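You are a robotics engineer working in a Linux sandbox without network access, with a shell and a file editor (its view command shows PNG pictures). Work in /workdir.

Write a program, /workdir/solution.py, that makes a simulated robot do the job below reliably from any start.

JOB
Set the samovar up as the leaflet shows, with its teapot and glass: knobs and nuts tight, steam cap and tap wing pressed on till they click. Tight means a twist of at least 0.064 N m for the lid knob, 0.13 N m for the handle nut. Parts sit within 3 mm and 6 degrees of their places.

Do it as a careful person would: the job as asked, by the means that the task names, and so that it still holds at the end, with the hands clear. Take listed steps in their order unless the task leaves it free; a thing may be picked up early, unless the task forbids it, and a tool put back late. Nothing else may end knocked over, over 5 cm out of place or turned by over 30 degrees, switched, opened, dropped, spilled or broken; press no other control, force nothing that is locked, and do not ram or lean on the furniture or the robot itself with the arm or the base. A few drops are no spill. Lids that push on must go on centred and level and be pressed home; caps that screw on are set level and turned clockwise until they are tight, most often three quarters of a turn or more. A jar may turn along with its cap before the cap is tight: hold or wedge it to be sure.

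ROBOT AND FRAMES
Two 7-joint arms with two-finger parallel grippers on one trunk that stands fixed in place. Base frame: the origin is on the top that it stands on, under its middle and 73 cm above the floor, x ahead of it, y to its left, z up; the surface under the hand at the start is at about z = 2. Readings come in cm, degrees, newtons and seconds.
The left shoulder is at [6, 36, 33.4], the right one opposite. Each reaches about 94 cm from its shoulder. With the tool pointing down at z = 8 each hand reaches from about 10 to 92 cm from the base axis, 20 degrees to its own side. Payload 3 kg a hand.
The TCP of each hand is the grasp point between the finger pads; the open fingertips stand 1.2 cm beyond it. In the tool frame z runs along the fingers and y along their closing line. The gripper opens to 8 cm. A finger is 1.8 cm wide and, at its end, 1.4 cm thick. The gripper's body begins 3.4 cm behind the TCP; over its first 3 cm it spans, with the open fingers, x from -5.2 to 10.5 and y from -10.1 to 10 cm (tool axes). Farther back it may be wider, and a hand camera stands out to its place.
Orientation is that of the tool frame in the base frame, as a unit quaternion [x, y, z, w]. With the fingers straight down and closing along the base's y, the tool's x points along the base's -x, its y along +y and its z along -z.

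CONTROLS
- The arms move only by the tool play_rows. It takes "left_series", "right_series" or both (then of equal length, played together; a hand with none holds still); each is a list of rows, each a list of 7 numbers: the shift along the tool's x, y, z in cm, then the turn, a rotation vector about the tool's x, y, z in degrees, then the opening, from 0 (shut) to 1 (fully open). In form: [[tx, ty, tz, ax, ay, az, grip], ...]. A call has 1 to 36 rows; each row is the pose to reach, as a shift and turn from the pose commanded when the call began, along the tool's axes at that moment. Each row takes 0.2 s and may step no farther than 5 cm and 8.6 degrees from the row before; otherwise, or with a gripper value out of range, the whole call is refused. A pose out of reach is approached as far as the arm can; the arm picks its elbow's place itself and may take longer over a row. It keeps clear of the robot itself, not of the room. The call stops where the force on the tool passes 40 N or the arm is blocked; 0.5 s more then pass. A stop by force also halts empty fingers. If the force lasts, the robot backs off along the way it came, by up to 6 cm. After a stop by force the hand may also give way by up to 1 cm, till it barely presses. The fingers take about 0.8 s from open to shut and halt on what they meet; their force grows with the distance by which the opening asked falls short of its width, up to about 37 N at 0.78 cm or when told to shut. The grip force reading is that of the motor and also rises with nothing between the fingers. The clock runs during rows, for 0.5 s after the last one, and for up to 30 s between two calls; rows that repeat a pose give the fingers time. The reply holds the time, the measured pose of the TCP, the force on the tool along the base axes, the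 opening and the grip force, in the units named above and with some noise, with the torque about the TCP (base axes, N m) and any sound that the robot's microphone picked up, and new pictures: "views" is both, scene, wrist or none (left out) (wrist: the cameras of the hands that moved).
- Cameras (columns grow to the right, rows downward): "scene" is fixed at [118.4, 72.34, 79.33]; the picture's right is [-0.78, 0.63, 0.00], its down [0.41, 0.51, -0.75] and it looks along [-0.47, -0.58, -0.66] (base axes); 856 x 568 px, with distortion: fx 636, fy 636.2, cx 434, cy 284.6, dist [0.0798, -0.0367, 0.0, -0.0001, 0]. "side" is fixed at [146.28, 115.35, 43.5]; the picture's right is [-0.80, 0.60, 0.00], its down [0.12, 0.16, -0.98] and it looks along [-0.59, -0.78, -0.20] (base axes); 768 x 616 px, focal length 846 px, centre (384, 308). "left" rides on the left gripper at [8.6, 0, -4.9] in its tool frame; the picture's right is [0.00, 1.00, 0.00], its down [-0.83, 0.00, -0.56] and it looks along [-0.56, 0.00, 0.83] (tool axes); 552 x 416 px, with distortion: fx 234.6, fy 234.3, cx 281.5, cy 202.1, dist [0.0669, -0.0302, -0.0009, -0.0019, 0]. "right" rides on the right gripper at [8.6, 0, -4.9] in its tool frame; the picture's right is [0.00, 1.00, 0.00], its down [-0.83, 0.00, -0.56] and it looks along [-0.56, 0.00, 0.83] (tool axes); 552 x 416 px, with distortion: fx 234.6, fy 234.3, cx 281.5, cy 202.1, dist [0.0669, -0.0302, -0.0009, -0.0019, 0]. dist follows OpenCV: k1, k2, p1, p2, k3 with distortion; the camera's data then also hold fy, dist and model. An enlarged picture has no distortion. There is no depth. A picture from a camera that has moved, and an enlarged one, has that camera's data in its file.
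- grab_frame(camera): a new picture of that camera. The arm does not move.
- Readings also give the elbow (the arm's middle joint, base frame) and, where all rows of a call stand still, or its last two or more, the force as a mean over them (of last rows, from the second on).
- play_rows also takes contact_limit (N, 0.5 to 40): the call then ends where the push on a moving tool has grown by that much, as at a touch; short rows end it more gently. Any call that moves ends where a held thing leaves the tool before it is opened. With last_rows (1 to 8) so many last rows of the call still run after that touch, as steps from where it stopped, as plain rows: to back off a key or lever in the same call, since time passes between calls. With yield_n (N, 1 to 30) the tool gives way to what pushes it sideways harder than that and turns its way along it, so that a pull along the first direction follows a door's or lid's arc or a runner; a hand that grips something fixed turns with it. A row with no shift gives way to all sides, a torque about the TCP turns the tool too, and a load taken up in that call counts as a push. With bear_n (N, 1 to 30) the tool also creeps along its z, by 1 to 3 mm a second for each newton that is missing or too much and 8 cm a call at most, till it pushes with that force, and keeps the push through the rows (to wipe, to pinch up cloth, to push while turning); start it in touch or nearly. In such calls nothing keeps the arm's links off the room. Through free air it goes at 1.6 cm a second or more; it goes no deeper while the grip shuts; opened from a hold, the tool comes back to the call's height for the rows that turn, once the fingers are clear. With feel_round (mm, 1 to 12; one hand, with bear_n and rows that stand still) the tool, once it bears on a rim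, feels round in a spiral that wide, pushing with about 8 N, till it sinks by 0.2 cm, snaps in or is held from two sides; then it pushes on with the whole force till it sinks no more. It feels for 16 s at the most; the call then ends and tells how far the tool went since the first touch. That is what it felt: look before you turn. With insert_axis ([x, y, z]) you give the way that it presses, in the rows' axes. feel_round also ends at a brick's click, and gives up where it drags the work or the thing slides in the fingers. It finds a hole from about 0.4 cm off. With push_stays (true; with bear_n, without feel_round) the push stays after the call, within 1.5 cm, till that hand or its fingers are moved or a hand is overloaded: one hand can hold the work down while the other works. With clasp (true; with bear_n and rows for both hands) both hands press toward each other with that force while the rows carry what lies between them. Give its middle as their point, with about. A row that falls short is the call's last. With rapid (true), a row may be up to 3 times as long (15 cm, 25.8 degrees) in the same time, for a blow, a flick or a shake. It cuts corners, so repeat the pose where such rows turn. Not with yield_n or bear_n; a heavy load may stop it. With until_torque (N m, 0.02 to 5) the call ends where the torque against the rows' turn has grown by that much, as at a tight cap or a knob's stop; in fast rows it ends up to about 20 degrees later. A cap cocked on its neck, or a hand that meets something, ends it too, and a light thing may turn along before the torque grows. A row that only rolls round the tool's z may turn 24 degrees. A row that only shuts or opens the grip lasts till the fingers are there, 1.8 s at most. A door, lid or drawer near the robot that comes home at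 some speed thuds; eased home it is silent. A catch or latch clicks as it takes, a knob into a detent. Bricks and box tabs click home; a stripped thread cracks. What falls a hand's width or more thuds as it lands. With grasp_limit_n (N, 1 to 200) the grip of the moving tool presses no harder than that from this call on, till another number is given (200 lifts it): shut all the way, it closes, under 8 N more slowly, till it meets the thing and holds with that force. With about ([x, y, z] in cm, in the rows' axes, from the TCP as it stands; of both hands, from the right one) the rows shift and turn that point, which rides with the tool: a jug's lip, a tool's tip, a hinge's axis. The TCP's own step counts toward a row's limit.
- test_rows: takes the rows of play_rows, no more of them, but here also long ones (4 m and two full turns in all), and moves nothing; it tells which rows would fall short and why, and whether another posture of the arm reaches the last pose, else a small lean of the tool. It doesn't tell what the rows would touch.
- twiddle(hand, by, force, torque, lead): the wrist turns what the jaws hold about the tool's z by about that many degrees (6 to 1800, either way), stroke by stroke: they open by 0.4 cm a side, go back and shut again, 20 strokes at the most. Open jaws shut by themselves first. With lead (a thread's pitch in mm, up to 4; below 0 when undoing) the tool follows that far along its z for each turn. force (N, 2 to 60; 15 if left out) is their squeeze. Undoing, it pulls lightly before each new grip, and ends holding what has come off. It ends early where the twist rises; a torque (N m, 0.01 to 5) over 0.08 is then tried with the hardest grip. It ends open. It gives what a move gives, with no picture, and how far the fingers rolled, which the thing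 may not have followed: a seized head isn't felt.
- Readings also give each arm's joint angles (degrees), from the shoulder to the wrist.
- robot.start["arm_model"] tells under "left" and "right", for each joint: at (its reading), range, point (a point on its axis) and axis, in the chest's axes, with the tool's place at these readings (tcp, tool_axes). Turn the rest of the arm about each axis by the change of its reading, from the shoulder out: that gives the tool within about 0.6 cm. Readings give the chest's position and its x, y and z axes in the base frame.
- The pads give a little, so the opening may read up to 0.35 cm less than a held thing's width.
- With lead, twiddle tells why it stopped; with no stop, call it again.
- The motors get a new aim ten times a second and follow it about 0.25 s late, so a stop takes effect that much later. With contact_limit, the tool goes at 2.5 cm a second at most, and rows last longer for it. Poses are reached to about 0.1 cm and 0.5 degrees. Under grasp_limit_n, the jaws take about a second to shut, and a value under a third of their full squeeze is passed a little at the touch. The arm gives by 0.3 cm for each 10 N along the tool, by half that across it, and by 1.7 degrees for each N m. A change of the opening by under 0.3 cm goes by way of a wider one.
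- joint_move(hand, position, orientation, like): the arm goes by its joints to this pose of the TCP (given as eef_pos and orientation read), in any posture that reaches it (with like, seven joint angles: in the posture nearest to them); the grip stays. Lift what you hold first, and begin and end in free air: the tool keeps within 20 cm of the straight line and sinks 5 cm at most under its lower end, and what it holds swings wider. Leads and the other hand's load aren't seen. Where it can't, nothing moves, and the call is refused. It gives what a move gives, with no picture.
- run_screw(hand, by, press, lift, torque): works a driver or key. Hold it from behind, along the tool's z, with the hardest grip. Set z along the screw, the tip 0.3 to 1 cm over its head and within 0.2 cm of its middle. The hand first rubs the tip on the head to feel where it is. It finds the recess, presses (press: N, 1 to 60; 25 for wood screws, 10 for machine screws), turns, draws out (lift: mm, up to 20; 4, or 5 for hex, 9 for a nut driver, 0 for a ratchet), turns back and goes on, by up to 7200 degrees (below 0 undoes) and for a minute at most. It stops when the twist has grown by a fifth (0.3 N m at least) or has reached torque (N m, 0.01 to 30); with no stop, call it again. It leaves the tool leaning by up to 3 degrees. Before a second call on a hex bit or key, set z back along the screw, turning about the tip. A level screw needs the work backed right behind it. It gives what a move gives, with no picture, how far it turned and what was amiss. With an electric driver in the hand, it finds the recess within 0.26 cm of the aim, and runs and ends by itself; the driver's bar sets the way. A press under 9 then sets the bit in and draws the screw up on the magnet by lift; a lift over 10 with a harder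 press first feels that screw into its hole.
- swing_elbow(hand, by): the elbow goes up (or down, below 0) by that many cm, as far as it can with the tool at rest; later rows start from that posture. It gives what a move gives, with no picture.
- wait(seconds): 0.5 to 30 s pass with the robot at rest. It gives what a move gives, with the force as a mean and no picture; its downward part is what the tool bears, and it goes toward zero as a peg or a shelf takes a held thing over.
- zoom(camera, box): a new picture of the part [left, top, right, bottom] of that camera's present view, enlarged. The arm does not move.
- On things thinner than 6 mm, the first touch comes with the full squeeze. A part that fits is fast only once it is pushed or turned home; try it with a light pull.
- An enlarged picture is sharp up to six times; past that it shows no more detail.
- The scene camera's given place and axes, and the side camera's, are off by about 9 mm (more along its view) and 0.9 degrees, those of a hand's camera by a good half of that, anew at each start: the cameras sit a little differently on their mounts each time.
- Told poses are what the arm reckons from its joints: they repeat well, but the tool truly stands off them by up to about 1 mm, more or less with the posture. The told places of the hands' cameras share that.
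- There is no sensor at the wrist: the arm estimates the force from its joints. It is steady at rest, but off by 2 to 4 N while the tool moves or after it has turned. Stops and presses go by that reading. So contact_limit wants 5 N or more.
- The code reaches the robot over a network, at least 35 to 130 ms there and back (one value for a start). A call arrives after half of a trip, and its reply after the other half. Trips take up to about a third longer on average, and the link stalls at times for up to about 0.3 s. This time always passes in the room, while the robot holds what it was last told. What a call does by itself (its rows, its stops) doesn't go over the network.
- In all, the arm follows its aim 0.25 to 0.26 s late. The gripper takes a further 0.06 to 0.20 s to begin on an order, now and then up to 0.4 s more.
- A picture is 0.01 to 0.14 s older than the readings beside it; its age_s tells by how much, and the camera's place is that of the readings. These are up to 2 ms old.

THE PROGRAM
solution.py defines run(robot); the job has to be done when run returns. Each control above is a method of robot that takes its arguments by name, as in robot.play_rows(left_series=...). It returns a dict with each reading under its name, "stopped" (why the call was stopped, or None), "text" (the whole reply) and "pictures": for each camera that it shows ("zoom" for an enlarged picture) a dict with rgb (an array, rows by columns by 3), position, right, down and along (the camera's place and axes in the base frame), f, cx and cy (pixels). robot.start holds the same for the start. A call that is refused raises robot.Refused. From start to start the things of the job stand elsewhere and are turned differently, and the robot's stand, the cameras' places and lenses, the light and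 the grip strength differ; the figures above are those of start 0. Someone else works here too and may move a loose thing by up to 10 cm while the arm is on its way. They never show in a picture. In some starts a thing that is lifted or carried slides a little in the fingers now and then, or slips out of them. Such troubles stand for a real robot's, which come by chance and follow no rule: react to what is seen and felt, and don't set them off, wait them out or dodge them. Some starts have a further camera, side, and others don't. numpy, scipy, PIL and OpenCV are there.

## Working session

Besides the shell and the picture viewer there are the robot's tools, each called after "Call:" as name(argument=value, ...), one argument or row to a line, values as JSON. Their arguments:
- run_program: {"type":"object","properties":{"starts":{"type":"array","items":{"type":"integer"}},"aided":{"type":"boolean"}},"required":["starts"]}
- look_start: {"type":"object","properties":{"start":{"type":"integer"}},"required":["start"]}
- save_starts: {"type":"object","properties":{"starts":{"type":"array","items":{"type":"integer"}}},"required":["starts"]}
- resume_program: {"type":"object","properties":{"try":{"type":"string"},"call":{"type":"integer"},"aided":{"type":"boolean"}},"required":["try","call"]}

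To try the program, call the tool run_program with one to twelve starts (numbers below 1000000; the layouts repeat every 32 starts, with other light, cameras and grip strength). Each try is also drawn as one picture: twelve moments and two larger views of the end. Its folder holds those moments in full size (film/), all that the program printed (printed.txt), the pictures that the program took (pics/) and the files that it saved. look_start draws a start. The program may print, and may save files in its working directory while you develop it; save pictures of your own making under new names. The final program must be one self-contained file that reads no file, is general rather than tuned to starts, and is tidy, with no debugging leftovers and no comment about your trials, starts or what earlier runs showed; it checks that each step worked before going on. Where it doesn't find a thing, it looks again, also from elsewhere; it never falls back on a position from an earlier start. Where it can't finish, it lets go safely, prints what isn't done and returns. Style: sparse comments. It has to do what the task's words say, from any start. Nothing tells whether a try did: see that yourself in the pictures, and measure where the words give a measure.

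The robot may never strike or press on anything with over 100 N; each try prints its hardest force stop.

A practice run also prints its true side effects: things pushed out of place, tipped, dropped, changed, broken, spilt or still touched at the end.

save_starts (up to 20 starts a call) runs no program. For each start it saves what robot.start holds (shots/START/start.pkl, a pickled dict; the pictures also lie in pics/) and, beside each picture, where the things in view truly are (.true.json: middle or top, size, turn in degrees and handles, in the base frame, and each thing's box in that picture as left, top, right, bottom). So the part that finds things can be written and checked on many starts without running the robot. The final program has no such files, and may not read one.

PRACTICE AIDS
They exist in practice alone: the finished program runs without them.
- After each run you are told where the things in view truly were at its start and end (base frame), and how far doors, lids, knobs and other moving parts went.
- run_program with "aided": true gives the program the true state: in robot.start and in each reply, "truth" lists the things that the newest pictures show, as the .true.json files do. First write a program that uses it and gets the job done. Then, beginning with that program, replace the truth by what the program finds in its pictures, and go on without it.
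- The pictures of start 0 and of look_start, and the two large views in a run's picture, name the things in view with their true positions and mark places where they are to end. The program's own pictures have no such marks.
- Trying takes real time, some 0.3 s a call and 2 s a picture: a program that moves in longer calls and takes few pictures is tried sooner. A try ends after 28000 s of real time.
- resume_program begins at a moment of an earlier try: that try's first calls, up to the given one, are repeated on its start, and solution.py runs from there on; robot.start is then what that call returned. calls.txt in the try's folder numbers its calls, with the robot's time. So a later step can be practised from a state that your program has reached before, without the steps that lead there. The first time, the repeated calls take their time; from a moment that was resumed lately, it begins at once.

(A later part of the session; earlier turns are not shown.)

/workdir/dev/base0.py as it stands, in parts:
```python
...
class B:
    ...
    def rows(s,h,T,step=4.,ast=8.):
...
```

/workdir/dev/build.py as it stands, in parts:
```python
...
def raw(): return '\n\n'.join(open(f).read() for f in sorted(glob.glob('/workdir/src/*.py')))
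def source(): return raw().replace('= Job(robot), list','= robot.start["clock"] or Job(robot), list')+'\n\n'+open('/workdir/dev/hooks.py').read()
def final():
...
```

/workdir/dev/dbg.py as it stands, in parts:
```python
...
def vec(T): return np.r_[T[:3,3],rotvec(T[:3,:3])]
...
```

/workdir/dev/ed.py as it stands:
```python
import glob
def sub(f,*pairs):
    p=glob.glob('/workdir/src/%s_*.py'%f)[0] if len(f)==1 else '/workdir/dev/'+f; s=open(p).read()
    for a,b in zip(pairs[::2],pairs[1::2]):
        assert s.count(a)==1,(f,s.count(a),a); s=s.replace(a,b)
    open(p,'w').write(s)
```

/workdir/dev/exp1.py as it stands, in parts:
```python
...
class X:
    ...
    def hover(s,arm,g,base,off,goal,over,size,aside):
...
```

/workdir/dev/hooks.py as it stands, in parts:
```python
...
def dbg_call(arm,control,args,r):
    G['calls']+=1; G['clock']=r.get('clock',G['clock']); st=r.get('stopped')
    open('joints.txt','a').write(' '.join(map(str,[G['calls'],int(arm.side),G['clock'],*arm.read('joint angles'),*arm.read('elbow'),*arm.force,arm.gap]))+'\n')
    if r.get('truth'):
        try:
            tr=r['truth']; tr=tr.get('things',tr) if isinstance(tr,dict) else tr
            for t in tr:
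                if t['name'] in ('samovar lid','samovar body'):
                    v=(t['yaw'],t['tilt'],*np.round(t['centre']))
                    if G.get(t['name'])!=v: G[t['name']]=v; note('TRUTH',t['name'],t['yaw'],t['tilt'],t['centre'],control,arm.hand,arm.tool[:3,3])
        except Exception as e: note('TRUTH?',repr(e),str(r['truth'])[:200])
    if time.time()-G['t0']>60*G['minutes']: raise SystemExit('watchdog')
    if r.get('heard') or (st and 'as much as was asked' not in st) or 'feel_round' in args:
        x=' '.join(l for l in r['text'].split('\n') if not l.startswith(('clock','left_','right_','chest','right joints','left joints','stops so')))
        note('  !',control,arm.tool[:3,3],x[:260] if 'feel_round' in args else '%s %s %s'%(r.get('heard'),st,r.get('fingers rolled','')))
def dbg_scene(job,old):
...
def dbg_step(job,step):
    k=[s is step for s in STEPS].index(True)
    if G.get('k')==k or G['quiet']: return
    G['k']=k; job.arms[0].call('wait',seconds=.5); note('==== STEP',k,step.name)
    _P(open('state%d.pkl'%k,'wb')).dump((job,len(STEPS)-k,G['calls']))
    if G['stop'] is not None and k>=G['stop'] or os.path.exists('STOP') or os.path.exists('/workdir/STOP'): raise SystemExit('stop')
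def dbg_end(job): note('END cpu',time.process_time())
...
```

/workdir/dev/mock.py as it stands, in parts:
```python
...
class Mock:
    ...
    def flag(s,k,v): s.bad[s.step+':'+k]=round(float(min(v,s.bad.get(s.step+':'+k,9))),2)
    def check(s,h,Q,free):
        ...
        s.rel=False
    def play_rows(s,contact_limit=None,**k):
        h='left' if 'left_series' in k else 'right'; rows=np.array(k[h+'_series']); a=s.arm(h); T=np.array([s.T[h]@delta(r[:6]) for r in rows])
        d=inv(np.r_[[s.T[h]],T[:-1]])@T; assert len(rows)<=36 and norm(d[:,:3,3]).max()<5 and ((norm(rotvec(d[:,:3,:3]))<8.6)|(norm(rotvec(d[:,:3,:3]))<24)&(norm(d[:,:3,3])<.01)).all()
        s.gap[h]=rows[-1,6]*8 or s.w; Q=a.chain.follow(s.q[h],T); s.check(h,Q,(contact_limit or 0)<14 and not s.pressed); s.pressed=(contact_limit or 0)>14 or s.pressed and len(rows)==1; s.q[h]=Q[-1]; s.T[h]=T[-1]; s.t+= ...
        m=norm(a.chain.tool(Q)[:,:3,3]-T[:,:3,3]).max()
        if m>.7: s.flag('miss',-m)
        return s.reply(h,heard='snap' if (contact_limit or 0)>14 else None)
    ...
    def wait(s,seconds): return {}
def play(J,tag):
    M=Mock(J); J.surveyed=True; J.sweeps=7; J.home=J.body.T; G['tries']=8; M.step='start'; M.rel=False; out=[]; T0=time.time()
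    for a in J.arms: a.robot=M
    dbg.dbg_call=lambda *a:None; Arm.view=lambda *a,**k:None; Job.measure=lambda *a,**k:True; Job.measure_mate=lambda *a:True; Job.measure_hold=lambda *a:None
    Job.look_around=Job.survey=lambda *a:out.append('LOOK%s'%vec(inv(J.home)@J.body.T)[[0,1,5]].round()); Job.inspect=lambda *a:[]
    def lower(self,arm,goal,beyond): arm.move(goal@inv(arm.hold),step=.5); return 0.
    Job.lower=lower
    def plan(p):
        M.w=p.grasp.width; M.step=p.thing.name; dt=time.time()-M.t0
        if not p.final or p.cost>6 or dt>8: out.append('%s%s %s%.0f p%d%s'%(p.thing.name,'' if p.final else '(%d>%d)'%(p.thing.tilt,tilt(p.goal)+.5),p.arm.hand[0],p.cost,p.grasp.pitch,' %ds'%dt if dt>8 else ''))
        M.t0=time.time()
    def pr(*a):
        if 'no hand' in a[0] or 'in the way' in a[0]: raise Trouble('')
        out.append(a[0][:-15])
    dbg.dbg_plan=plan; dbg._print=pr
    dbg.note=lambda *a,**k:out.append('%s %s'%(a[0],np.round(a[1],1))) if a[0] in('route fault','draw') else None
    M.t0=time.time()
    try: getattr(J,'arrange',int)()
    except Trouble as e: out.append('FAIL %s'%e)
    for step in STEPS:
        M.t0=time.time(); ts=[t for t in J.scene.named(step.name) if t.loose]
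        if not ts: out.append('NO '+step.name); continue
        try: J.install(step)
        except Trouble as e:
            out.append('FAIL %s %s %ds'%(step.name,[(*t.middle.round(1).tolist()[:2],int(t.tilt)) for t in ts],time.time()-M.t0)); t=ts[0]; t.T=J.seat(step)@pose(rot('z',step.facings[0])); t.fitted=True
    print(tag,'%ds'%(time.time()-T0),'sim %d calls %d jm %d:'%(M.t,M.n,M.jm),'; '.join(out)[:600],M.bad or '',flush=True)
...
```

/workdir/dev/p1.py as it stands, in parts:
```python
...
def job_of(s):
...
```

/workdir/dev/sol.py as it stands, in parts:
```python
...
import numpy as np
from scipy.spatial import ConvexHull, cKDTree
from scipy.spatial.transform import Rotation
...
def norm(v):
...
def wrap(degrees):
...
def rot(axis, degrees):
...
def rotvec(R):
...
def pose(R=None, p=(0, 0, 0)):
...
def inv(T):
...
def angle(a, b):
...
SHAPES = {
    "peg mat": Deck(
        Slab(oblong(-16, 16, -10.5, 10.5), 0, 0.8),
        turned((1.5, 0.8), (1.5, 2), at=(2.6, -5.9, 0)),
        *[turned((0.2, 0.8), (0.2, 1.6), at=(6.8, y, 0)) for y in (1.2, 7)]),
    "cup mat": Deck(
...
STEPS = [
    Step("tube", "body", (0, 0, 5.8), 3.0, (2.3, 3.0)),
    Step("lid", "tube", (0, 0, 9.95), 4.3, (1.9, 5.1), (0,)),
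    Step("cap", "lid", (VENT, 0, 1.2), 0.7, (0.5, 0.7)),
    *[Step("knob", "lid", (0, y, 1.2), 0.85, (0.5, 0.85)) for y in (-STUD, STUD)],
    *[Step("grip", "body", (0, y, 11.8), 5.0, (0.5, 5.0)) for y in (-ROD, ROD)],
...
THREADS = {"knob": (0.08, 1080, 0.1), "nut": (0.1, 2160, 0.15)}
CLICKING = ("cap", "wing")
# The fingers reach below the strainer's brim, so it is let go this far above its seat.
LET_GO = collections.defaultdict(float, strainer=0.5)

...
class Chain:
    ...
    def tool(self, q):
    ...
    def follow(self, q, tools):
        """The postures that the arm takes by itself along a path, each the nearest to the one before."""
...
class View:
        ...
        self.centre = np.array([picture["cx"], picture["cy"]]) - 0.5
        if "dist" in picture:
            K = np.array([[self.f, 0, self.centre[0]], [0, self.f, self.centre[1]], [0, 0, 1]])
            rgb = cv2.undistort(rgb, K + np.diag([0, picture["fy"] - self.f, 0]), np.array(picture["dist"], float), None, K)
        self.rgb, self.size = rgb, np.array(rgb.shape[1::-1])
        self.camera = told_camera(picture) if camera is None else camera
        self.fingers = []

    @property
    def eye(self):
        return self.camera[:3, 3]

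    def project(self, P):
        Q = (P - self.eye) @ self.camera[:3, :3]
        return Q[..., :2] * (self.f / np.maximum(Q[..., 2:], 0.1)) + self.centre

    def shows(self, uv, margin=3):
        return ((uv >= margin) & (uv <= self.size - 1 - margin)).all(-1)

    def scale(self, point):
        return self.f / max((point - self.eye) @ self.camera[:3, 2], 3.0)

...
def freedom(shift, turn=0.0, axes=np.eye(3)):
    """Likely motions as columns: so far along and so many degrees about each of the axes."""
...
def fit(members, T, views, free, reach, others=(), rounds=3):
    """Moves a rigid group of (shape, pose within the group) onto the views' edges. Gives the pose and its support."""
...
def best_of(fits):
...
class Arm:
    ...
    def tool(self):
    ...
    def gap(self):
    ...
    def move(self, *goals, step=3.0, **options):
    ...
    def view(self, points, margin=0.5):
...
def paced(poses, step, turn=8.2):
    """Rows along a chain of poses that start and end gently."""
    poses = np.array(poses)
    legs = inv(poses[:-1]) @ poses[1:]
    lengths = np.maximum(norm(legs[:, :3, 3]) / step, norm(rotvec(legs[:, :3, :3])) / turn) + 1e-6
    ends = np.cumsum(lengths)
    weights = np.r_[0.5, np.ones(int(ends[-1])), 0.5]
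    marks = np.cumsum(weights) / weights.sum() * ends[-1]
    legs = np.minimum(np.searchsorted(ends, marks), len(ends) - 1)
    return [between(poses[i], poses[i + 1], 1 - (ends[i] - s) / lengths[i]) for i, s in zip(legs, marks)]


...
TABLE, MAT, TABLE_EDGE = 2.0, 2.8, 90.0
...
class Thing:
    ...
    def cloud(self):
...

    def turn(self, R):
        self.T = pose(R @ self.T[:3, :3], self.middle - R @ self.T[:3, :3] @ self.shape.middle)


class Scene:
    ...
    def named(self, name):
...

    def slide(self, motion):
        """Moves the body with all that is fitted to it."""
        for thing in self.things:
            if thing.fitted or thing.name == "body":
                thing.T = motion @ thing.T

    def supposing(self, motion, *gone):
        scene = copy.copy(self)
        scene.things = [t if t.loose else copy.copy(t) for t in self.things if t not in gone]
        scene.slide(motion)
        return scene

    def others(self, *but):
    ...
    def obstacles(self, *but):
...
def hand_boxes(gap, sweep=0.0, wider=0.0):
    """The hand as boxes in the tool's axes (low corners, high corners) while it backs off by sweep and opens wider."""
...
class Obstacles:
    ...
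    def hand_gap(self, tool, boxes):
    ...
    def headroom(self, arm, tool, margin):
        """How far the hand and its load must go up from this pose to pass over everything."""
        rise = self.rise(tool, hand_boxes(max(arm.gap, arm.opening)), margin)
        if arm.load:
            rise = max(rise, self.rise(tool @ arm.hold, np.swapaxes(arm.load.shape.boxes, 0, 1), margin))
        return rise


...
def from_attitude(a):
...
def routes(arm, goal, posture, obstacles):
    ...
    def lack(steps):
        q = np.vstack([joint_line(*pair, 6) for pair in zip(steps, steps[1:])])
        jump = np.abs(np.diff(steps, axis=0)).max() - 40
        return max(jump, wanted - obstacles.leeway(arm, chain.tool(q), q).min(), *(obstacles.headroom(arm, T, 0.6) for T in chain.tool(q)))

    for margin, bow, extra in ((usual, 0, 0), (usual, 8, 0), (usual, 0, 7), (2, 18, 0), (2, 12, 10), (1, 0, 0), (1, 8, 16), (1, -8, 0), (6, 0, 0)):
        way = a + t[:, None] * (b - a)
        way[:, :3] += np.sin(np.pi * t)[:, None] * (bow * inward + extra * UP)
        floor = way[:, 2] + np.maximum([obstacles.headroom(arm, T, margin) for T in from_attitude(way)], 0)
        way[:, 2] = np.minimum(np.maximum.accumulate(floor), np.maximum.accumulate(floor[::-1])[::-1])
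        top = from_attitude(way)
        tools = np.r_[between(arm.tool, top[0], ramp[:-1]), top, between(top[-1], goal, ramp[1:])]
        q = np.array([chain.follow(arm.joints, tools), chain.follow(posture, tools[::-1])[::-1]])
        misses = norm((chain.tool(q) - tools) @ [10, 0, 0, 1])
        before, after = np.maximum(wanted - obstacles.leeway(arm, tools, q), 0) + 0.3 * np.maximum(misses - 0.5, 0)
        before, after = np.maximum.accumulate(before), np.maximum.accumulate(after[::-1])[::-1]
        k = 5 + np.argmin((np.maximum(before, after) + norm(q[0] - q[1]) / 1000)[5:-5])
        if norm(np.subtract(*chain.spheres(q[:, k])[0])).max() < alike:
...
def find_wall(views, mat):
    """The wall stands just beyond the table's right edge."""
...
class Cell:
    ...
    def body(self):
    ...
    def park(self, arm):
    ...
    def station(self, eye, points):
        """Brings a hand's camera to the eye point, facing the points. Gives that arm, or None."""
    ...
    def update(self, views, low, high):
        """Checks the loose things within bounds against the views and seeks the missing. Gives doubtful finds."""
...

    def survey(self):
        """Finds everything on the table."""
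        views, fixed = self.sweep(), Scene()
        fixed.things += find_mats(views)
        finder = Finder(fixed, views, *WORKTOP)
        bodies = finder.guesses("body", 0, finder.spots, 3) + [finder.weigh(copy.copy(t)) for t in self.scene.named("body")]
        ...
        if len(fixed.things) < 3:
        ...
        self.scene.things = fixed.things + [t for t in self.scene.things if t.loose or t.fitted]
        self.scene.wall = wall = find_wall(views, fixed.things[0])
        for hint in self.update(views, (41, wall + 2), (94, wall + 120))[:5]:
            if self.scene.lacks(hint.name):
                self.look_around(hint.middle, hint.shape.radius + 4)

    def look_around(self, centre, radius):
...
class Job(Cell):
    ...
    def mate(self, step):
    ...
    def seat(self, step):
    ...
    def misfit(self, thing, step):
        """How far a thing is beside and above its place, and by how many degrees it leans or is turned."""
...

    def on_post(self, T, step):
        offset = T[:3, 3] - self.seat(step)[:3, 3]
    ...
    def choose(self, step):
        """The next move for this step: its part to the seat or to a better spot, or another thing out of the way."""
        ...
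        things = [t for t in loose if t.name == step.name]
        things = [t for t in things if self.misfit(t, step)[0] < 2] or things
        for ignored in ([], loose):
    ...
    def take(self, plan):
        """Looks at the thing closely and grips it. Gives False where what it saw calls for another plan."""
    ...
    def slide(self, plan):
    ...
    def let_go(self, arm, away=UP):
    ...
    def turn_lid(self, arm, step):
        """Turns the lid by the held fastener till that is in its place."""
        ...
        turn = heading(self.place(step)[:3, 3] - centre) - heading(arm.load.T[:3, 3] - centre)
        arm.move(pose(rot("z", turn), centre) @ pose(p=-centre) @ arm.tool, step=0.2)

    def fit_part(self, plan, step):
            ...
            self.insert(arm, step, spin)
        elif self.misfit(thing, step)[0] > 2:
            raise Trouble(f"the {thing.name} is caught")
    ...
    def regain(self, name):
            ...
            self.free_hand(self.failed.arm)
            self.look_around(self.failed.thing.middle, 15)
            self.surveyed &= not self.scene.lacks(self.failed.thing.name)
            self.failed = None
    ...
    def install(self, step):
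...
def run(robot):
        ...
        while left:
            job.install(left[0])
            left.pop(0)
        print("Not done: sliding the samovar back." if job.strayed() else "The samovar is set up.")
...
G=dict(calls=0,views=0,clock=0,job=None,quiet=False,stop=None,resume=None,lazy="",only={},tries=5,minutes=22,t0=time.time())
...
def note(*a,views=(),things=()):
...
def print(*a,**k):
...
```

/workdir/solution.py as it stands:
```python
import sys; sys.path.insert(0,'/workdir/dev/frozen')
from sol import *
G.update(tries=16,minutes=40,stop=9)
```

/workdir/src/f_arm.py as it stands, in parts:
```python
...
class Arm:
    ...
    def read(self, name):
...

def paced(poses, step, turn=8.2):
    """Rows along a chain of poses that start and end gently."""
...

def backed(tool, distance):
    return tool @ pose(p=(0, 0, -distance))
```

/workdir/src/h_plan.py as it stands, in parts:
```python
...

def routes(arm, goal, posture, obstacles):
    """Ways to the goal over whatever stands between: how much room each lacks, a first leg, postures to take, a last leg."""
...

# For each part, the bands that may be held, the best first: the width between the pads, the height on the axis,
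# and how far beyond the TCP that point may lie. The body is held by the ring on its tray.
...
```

```bash
cd /workdir/dev; python - <<'EOF'
from ed import sub
sub('f','''    """Rows along a chain of poses that start and end gently."""
    poses = np.array(poses)
    legs = inv(poses[:-1]) @ poses[1:]
    lengths = np.maximum(norm(legs[:, :3, 3]) / step, norm(rotvec(legs[:, :3, :3])) / turn) + 1e-6
''','''    """Rows along a chain of poses that start and end gently and linger at its corners."""
    poses = np.repeat(poses, 2, axis=0)[1:-1]
    legs = inv(poses[:-1]) @ poses[1:]
    lengths = np.maximum(norm(legs[:, :3, 3]) / step, norm(rotvec(legs[:, :3, :3])) / turn) + 1e-6
    velocities = np.diff(poses[:, :3, 3], axis=0)[::2] / lengths[::2, None]
    lengths[1::2] += norm(np.diff(velocities, axis=0)) / step
''')
sub('h','''        floor = way[:, 2] + np.maximum([obstacles.headroom(arm, T, margin) for T in from_attitude(way)], 0)
''','''        floor = maximum_filter1d(way[:, 2] + [obstacles.headroom(arm, T, margin) for T in from_attitude(way)], 3).clip(way[:, 2])
''')
sub('a','from scipy.spatial import','from scipy.ndimage import maximum_filter1d\nfrom scipy.spatial import')
sub('g','''    def turn(self, R):''','''    @property
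    def aboard(self):
        """Whether it goes where the samovar's body goes."""
        return self.fitted or self.name == "body" or self.cloud[:, 2].min() > MAT + 3

    def turn(self, R):''',
'''        """Moves the body with all that is fitted to it."""
        for thing in self.things:
            if thing.fitted or thing.name == "body":
                thing.T = motion @ thing.T
''','''        """Moves the samovar, or the named parts of it."""
        for thing in self.things:
            if thing.aboard and thing.name in names:
                thing.T = motion @ thing.T
''','def slide(self, motion):','def slide(self, motion, names=SHAPES):',
'[t if t.loose else copy.copy(t) for t','[copy.copy(t) if t.aboard else t for t')
sub('j','''    def survey(self):
        """Finds everything on the table."""
''','''    def locate(self):
        """Finds the mats, the body and the wall. Gives the views that it took."""
''','''        self.scene.wall = wall = find_wall(views, fixed.things[0])
        for hint in self.update(views, (41, wall + 2), (94, wall + 120))[:5]:
''','''        self.scene.wall = find_wall(views, fixed.things[0])
        return views

    def survey(self):
        """Finds everything on the table."""
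        views, wall = self.locate(), self.scene.wall
        for hint in self.update(views, (41, wall + 2), (94, wall + 120))[:5]:
''')
sub('c','''CLICKING = ("cap", "wing")
''','''CLICKING = ("cap", "wing")
LID_PARTS = ("lid", "cap", "knob")
''')
sub('k','''        arm.move(pose(rot("z", turn), centre) @ pose(p=-centre) @ arm.tool, step=0.2)
''','''        turn += G.pop("twist", 0)  #DBG
        motions = pose(rot("z", np.linspace(0, turn, 5)), centre) @ pose(p=-centre)
        arm.move(*motions[1:] @ arm.tool, step=0.2)
        self.scene.slide(motions[-1], LID_PARTS)

    def review_lid(self):
        """Looks whether the lid has been turned since its knobs went on, and turns it back by one of them."""
        step = next(step for step in STEPS if step.name == "knob")
        lid = self.mate(step)
        parts = [t for name in LID_PARTS for t in self.scene.named(name)]
        points = np.vstack([t.cloud[::10] for t in parts])
        arm = next(filter(None, (self.station(lid.middle + (-back, 0, 19), points) for back in (4, 8, 12))), None)
        if arm:
            members, views = [(t.shape, inv(lid.T) @ t.T) for t in parts], [arm.view(points)]
            T, _ = best_of(fit(members, start, views, freedom([0.15, 0.15, 0], [0, 0, 3]), 0.6, self.scene.others(*parts), 2)
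                           for start in lid.T @ pose(rot("z", np.arange(-60, 61, 7.5))))
            note("REVIEW", vec(inv(self.body.T) @ T), _, views=views, things=[Thing(t.name, T @ m[1]) for t, m in zip(parts, members)])  #DBG
            if angle(T[:3, 0], self.body.T[:3, 0]) > 3:
                self.scene.slide(T @ inv(lid.T), LID_PARTS)
                min(self.scene.named("knob"), key=lambda knob: self.off_seat(knob, step)).fitted = False
                self.install(step)
''','''        elif self.misfit(thing, step)[0] > 2:''','''        elif self.off_seat(thing, step) > 2:''',
'''if self.misfit(t, step)[0] < 2]''','''if self.off_seat(t, step) < 2]''',
'''    def on_post(self, T, step):''','''    def off_seat(self, thing, step):
        return norm((thing.T - self.seat(step))[:2, 3])

    def on_post(self, T, step):''',
'''            self.look_around(self.failed.thing.middle, 15)
''','''            if self.failed.thing.aboard:
                self.locate()
            self.look_around(self.failed.thing.middle, 15)
''','''            job.install(left[0])
''','''            if left[0].name == "crown":
                job.review_lid()
            job.install(left[0])
''')
sub('mock.py','Job.inspect=lambda *a:[]','Job.locate=lambda *a:[]',
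 "s.gap[h]=rows[-1,6]*8 or s.w; Q=a.chain.follow(s.q[h],T); s.check(h,Q,","s.gap[h]=rows[-1,6]*8 or s.w; Q=a.chain.follow(s.q[h],T); s.lagged(h,Q); s.check(h,Q,",
 "    def play_rows(",'''    def lagged(s,h,Q):
        if not G.get('travel'): return
        a=s.arm(h); O=s.J.scene.obstacles(a.load); Q=np.r_[[s.q[h]],Q,Q[-1:],Q[-1:]]; q=Q[0]; g=[]; B=hand_boxes(s.gap[h])
        for p,n in zip(Q,Q[1:]):
            for t in (.25,.5,.75,1): q=q+(p+t*(n-p)-q)*.3; g.append(O.hand_gap(a.chain.tool(q),B))
        if min(g)<min(.5,g[0]-.1,g[-1]-.1): s.flag('lag',min(g))
    def play_rows(''',
 "def play(J,tag):",'''_travel=Job.travel
def travel(*a):
    G['travel']=1
    try: _travel(*a)
    finally: G['travel']=0
Job.travel=travel
def play(J,tag):''')
EOF
head -12 p1.py | cut -c1-200; cat dbg.py | head; nproc
(python mock.py 7 2 3 & python mock.py 18 22 & python mock.py 9 21 & python mock.py 13 23; wait) 2>&1 | cut -c1-520
```

```text
# mock planning over saved scenes
from lv import *
def job_of(s):
    r=FakeRobot(); r.start=start(s); J=Job(r)
    if not os.path.exists('scene%d.pkl'%s):
        d=[d for d in sorted(glob.glob('/workdir/runs/*/state0.pkl')) if int(d.split('start')[1].split('/')[0])%32==s][0]
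        pickle.dump([(t.name,t.T) for t in state(d[:-11],0).scene.things],open('scene%d.pkl'%s,'wb'))
    J.scene=scene_of(s); J.scene.wall=J.scene.things[0].T[1,3]-32.3; return J
if __name__=='__main__':
  for s in map(int,sys.argv[1:]):
    J=job_of(s); out=[]; T0=time.time()
    for step in STEPS:
import os; os.environ['OMP_NUM_THREADS']=os.environ['OPENBLAS_NUM_THREADS']='1'
import sys,pickle,glob,time; sys.path.insert(0,'/workdir/dev')
import build; exec(compile(build.source(),'/workdir/dev/sol.py','exec')); open('/workdir/dev/sol.py','w').write(build.source())
from mont import mont
from truth import truth,start
np.set_printoptions(precision=3,suppress=True,linewidth=170)
def draw(view,things,k=2,spacing=4,crop=None,gamma=.7):
    im=cv2.resize((255*(view.rgb[...,::-1]/255.)**gamma).astype(np.uint8),None,fx=k,fy=k,interpolation=cv2.INTER_CUBIC)
    U=[]
    for m in things:
2
13 106s sim 741 calls 382 jm 42: spindle l2 p12 11s; holder l5 p-18 9s 
9 141s sim 782 calls 402 jm 44: tube(90>180) r5 p-52; cap r9 p-30 11s; grip r3 p-6 24s; spindle l2 p12 9s {'cap:lag': 0.49}
7 184s sim 889 calls 456 jm 52: nut(0>0) r4 p7; nut(88>90) r24 p-97; nut(90>12) r9 p60; spindle l2 p12 13s; wing(0>0) r9 p37; holder(0>0) l8 p-30 28s; holder l5 p0 16s 
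18 187s sim 871 calls 455 jm 54: grip r1 p0 8s; nut(0>0) l5 p-15; nut(0>0) l9 p-30; wing(0>0) l7 p-28 11s; holder(0>0) l5 p0 34s; holder l3 p-30 16s; glass l2 p-24 8s 
23 121s sim 765 calls 388 jm 44: knob r3 p0 8s; holder l3 p-30 11s; glass l2 p-24 8s 
21 127s sim 788 calls 420 jm 62: knob(0>0) r7 p37; spindle l2 p12 11s; holder l7 p-18 22s 
2 101s sim 822 calls 407 jm 35: knob(92>12) r11 p67; nut(0>0) r3 p-7; nut(0>6) l7 p-22 
22 124s sim 839 calls 445 jm 65: knob(89>90) r25 p-112 9s; knob(90>6) r9 p60 9s; spindle(0>0) l19 p56 18s; route fault 0.1; spindle l2 p12 10s; route fault 0.1 {'grip:hand': 0.0, 'spindle:hand': 0.0}
3 62s sim 798 calls 418 jm 50: knob(0>0) r9 p45; route fault 0.1; route fault 0.1; grip(89>174) r7 p-45 
```

```bash
cd /workdir/dev; cat > m14.py <<'EOF'
from mock import *
import re
old=open('/workdir/src_bak038/f_arm.py').read(); exec(old[old.index('def paced'):old.index('def backed')],dbg.__dict__)
old=open('/workdir/src_bak038/h_plan.py').read(); exec(old[old.index('def routes'):old.index('# For each part')],dbg.__dict__)
for s in map(int,sys.argv[1:]): play(job_of(s),s)
EOF
(python m14.py 22 3 & python m14.py 13 7; wait) 2>&1 | cut -c1-620
```

```text
13 47s sim 673 calls 381 jm 42:  {'grip:lag': 0.5, 'nut:lag': 0.0, 'spindle:lag': 0.4}
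22 81s sim 762 calls 444 jm 65: knob(89>90) r25 p-112; knob(90>6) r9 p60; spindle(0>0) l19 p56 14s; route fault 0.1; spindle l2 p12 9s; route fault 0.1 {'grip:lag': 0.01, 'grip:hand': 0.0, 'nut:lag': 0.34, 'spindle:hand': 0.0}
7 82s sim 796 calls 456 jm 52: nut(0>0) r4 p7; nut(88>90) r24 p-97; nut(90>12) r9 p60; wing(0>0) r9 p37; holder(0>0) l8 p-30 13s {'cap:lag': 0.47, 'grip:lag': 0.35}
3 59s sim 723 calls 413 jm 48: knob(0>0) r9 p45; route fault 0.1; route fault 0.1; grip(89>174) r7 p-45 
```

```bash
cd /workdir/dev; cat > m15.py <<'EOF'
from mock import *
import traceback
_f=Mock.flag
seen=set()
def flag(s,k,v):
    _f(s,k,v)
    if (s.n,k) in seen: return
    seen.add((s.n,k)); fr=sys._getframe(1).f_locals; T=fr.get('T'); a=fr.get('a')
    who=[(t.name,round(Obstacles(s.J.scene,t.cloud).hand_gap(T,hand_boxes(s.gap[a.hand]+.1)),2)) for t in s.J.scene.things if t is not a.load] if k=='hand' else ''
    print(s.step,k,v,s.n,[f.name for f in traceback.extract_stack()[-11:-4]],T[:3,3].round(1) if k=='hand' else '',s.gap[a.hand],[w for w in who if w[1]<.1])
Mock.flag=flag
for s in map(int,sys.argv[1:]): play(job_of(s),s)
EOF
(python m15.py 22 & python m15.py 4 8; wait) 2>&1 | cut -c1-420
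```

```text
grip hand 0.0 176 ['approach', 'go', 'travel', 'travel', 'reach', 'move', 'play'] [62.6 -5.  18.3] 3.74 [('grip', np.float64(0.0))]
grip hand 0.0 177 ['approach', 'go', 'travel', 'travel', 'reach', 'move', 'play'] [62.6 -5.  16.4] 3.74 [('grip', np.float64(0.0))]
spindle hand 0.0 273 ['<module>', 'play', 'install', 'carry_out', 'lift', 'move', 'play'] [85.8  6.3  5.3] 1.8994231639511838 [('body', np.float64(0.0))]
spindle hand 0.0 274 ['set_down', 'go', 'travel', 'travel', 'reach', 'move', 'play'] [85.8  6.3  6.7] 1.8994231639511838 [('body', np.float64(0.0))]
22 81s sim 839 calls 445 jm 65: knob(89>90) r25 p-112; knob(90>6) r9 p60; spindle(0>0) l19 p56 13s; route fault 0.1; spindle l2 p12 9s; route fault 0.1 {'grip:hand': 0.0, 'spindle:hand': 0.0}
4 91s sim 840 calls 417 jm 35: nut(91>90) r25 p-105; nut(90>12) r8 p60; body(0>0) r7 p-10 37s; LOOK[ 3. -0. -7.]; nut(0>0) r9 p45 
8 61s sim 802 calls 413 jm 34: knob(0>0) r5 p-15; knob(0>0) r6 p-30; grip r2 p-6 8s; body(0>0) l8 p0; LOOK[-2.  3. 14.]; nut(0>0) r4 p-15 
```

```bash
cd /workdir/dev; cat > m16.py <<'EOF'
from mock import *
_v=Job.vantage
def v(s,arm,hover,points,*but):
    r=_v(s,arm,hover,points,*but)
    if but and but[0].name=='grip': print('hover',hover[:3,3].round(1),'vant',r[:3,3].round(1),[ (t.T[:3,3].round(1),int(t.tilt),t.fitted) for t in s.scene.named('grip')],arm.gap,arm.opening, round(s.scene.obstacles().headroom(arm,r,1.2),2))
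    return r
Job.vantage=v
STEPS[7:]=[]
play(job_of(22),22)
EOF
python m16.py 2>&1 | cut -c1-300
```

```text
hover [ 65.3 -10.7   8.6] vant [63.1 -4.1 17.6] [(array([ 65.1, -10.3,   2. ]), 0, False), (array([59.2, -9.1,  2. ]), 0, False)] 2.7 3.7399999999999998 0.0
hover [62.4 -3.3 20.2] vant [58.3  2.4 23.7] [(array([62.3, -3.3, 13.8]), 0, False), (array([59.2, -9.1,  2. ]), 0, False)] 3.24 3.2399999999999998 0.0
hover [58.6 -9.8  8.5] vant [62.6 -5.  16.4] [(array([62.3, -3.3, 13.8]), 0, True), (array([59.2, -9.1,  2. ]), 0, False)] 7.9904 3.7399999999999998 0.0
hover [64.4 17.1 20.2] vant [67.4 12.5 24.1] [(array([62.3, -3.3, 13.8]), 0, True), (array([64.4, 17. , 13.8]), 0, False)] 3.24 3.2399999999999998 0.0
22 27s sim 360 calls 192 jm 21: knob(89>90) r25 p-112; knob(90>6) r9 p60 {'grip:hand': 0.0}
```

```bash
cd /workdir/dev; python - <<'EOF'
from ed import sub
sub('g','hand_boxes(max(arm.gap, arm.opening))','hand_boxes(min(arm.gap, arm.opening), 0, abs(arm.gap - arm.opening))')
s=open('hooks.py').read()
a=s.index("    if r.get('truth'):"); b=s.index("    if time.time()-G['t0']")
s=s[:a]+'''    if r.get('truth'):
        tr=r['truth']; tr=tr.get('things',tr) if isinstance(tr,dict) else tr; known=G.setdefault('known',[]); p=getattr(G['job'],'failed',None)
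        for t in tr:
            same=sorted((k for k in known if k['name']==t['name']),key=lambda k:norm(np.subtract(k['centre'],t['centre'])))
            d=norm(np.subtract(same[0]['centre'],t['centre'])) if same else 9
            if len(same)<1+(t['name'] in('handle grip','lid knob','handle nut')) and d>.5: known.append(dict(t)); continue
            k=same[0]; dy=abs(wrap(t['yaw']-k['yaw']))*(t['name'] in('samovar body','samovar lid','small teapot','glass holder'))
            if d>.35 or dy>3.5 or abs(t['tilt']-k['tilt'])>5:
                mine=p and {'potlid':'teapot lid','lid':'samovar lid'}.get(p.thing.name,p.thing.name)
                if not(mine and t['name'].endswith(mine)): note('KNOCK',t['name'],np.subtract(t['centre'],k['centre']),int(wrap(t['yaw']-k['yaw'])),t['tilt'],'at',t['centre'],arm.hand,arm.tool[:3,3].round(0),[f.name for f in __import__('traceback').extract_stack()[-9:-3]][-5:])
                k.update(t)
'''+s[b:]
s=s.replace("""    if G['stop'] is not None""","""    if k==G.get('spoil'):
        del G['spoil']; st=STEPS[3]; kn=min(job.scene.named('knob'),key=lambda t:job.off_seat(t,st)); kn.fitted=False; keep=[(t,t.T) for t in job.scene.things]
        p=job.choose(st); job.take(p); G['twist']=G['by']; job.turn_lid(p.arm,st); job.let_go(p.arm); job.park(p.arm)
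        for t,T in keep: t.T=T
        kn.fitted=True; job.review_lid(); job.review_lid()
    if G['stop'] is not None""")
open('hooks.py','w').write(s)
EOF
sed -i 's/PRINT|stage/PRINT|KNOCK|REVIEW|stage/' sm
(python m15.py 22 12 & python m15.py 14 30; wait) 2>&1 | cut -c1-320
python build.py tries=8 minutes=30 'resume="/workdir/runs/039_start39/state9.pkl"' stop=9 spoil=9 by=-28; tail -2 ../runs/039_start39/calls.txt
```

```text
14 50s sim 752 calls 389 jm 39: nut(0>0) r5 p-22 
spindle hand 0.0 271 ['<module>', 'play', 'install', 'carry_out', 'lift', 'move', 'play'] [85.8  6.3  5.3] 1.8994231639511838 [('body', np.float64(0.0))]
spindle hand 0.0 272 ['set_down', 'go', 'travel', 'travel', 'reach', 'move', 'play'] [85.8  6.3  6.7] 1.8994231639511838 [('body', np.float64(0.0))]
22 89s sim 837 calls 443 jm 64: knob(89>90) r25 p-112; knob(90>6) r9 p60; spindle(0>0) l19 p56 15s; route fault 0.1; spindle l2 p12 10s; route fault 0.1 {'spindle:hand': 0.0}
30 61s sim 789 calls 407 jm 49: knob(0>0) r5 p-15 
12 77s sim 815 calls 406 jm 41: knob(0>0) l6 p7; holder(0>0) r7 p52 13s 
418 791.5 s zoom
419 792.8 s wait
```

Call:
resume_program(
  try="039_start39",
  call=419,
  aided=true,
)

```text
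start 39: the program crashed; ended at 855 s after 39 calls; force stops 0; side effects: none; picture: runs/040_start39/film.png
truly, at the start (base frame, cm): samovar body middle [56.6, 2.5, 10.4], turned -85.0 degrees; fire tube middle [66.8, -33.3, 10.3], turned 37.0 degrees; samovar lid middle [52.7, -18.2, 3.9], turned 4.0 degrees; handle grip middle [74.3, -12.2, 4.0], turned -7.0 degrees; handle grip middle [83.9, -44.9, 4.0], turned 141.0 degrees; samovar crown middle [52.6, 24.2, 4.5], turned -49.0 degrees; tap spindle middle [79.9, 43.2, 4.1], turned 56.0 degrees; small teapot middle [55.9, 35.8, 6.3], turned -21.0 degrees; tea strainer middle [68.3, 46.6, 4.2], turned 10.0 degrees; small teapot lid middle [77.0, 15.2, 3.6], turned -11.0 degrees; glass holder middle [85.4, 8.7, 3.8], turned -92.0 degrees; waisted tea glass middle [71.9, 31.3, 6.4], turned -72.0 degrees; lid knob middle [57.8, -32.6, 4.0], turned 50.0 degrees; handle nut middle [74.7, -46.5, 2.9], turned -75.0 degrees; lid knob middle [75.4, -18.7, 4.0], turned 45.0 degrees; handle nut middle [87.5, -37.6, 2.9], turned 102.0 degrees
truly, at the end (base frame, cm): samovar body middle [56.6, 2.5, 10.4], turned -85.0 degrees; fire tube middle [61.6, 3.0, 15.3], turned 33.0 degrees; samovar lid middle [61.5, 2.9, 19.2], turned -86.0 degrees; handle grip middle [60.6, 13.1, 15.8], turned 57.0 degrees; handle grip middle [62.6, -7.1, 15.8], turned -102.0 degrees; samovar crown middle [52.6, 24.2, 4.5], turned -49.0 degrees; tap spindle middle [79.9, 43.2, 4.1], turned 56.0 degrees; small teapot middle [55.9, 35.8, 6.3], turned -21.0 degrees; tea strainer middle [68.3, 46.6, 4.2], turned 10.0 degrees; small teapot lid middle [77.0, 15.2, 3.6], turned -11.0 degrees; glass holder middle [85.4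, 8.7, 3.8], turned -92.0 degrees; waisted tea glass middle [71.9, 31.3, 6.4], turned -72.0 degrees; lid knob middle [61.1, 7.5, 20.2], turned 156.0 degrees; handle nut middle [60.6, 13.1, 18.7], turned -66.0 degrees; lid knob middle [61.8, -1.7, 20.2], turned 49.0 degrees; handle nut middle [62.5, -7.2, 18.7], turned -149.0 degrees
stop
```

```bash
cd /workdir; W=170 dev/lg 39
```

```text
420|793 ==== STEP 9 spindle
424|800 measure knob [0.15 0.16 0.05 0 0 0] at [61.06 7.55 19.00] tilt 0.35 sup [0.75 0.71] [245, 245, 30] v0,1
427|805 took [0.03 0.04 0.09 -0.16 0.02 0] gap -0.09 f [0.00 0.20 -1.50]
428|808 KNOCK samovar lid [0.10 -0.10 0] -27 0 at [61.6, 2.9, 19.2] right [63.00 7.00 21.00] ['run', 'install', 'dbg_step', 'turn_lid', 'move']
428|808 KNOCK lid knob [2.20 -0.30 0] -27 0 at [63.3, 7.2, 20.2] right [63.00 7.00 21.00] ['run', 'install', 'dbg_step', 'turn_lid', 'move']
428|808 KNOCK lid knob [-2.00 0.30 0] -27 0 at [60.0, -1.3, 20.2] right [63.00 7.00 21.00] ['run', 'install', 'dbg_step', 'turn_lid', 'move']
438|825 REVIEW [0.02 0.19 15.75 0 0 -26.78] 0.46 v2
439|827 ==== STEP 3 knob
439|827 PLAN knob seat left cost 2.42 pitch 0 w 1.90 yaw -97 -97 cpu 5
445|836 measure knob [0.10 0.19 0.09 0 0 0] at [63.24 7.16 19.04] tilt 0.59 sup [0.75 0.73] [256, 257, 47] v3,4
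448|841 took [0.08 0 -0.01 0.30 -0.34 -0.06] gap -0.09 f [-1.00 -1.30 -1.10]
449|844 KNOCK samovar lid [-0.10 0 0] 25 0 at [61.5, 2.9, 19.2] left [61.00 7.00 21.00] ['install', 'carry_out', 'fit_part', 'turn_lid', 'move']
454|849 measure knob [0.03 0 0.08 0 0 0] at [61.14 7.43 19.03] tilt 0.55 sup [0.75 0.72] [242, 250, 34] v5,6
454|849 mate lid [-0.12 -0.03 0] 0 sup 0.60 v5,6
454|849 VERIFY knob [0.10 0.08 0]
458|855 REVIEW [0.14 0.18 15.75 0 0 -0.78] 0.48 v7
```

```bash
cd /workdir/dev; python build.py tries=16 minutes=55; cat ../solution.py
```

```text
import sys; sys.path.insert(0,'/workdir/dev/frozen')
from sol import *
G.update(tries=16,minutes=55)
```

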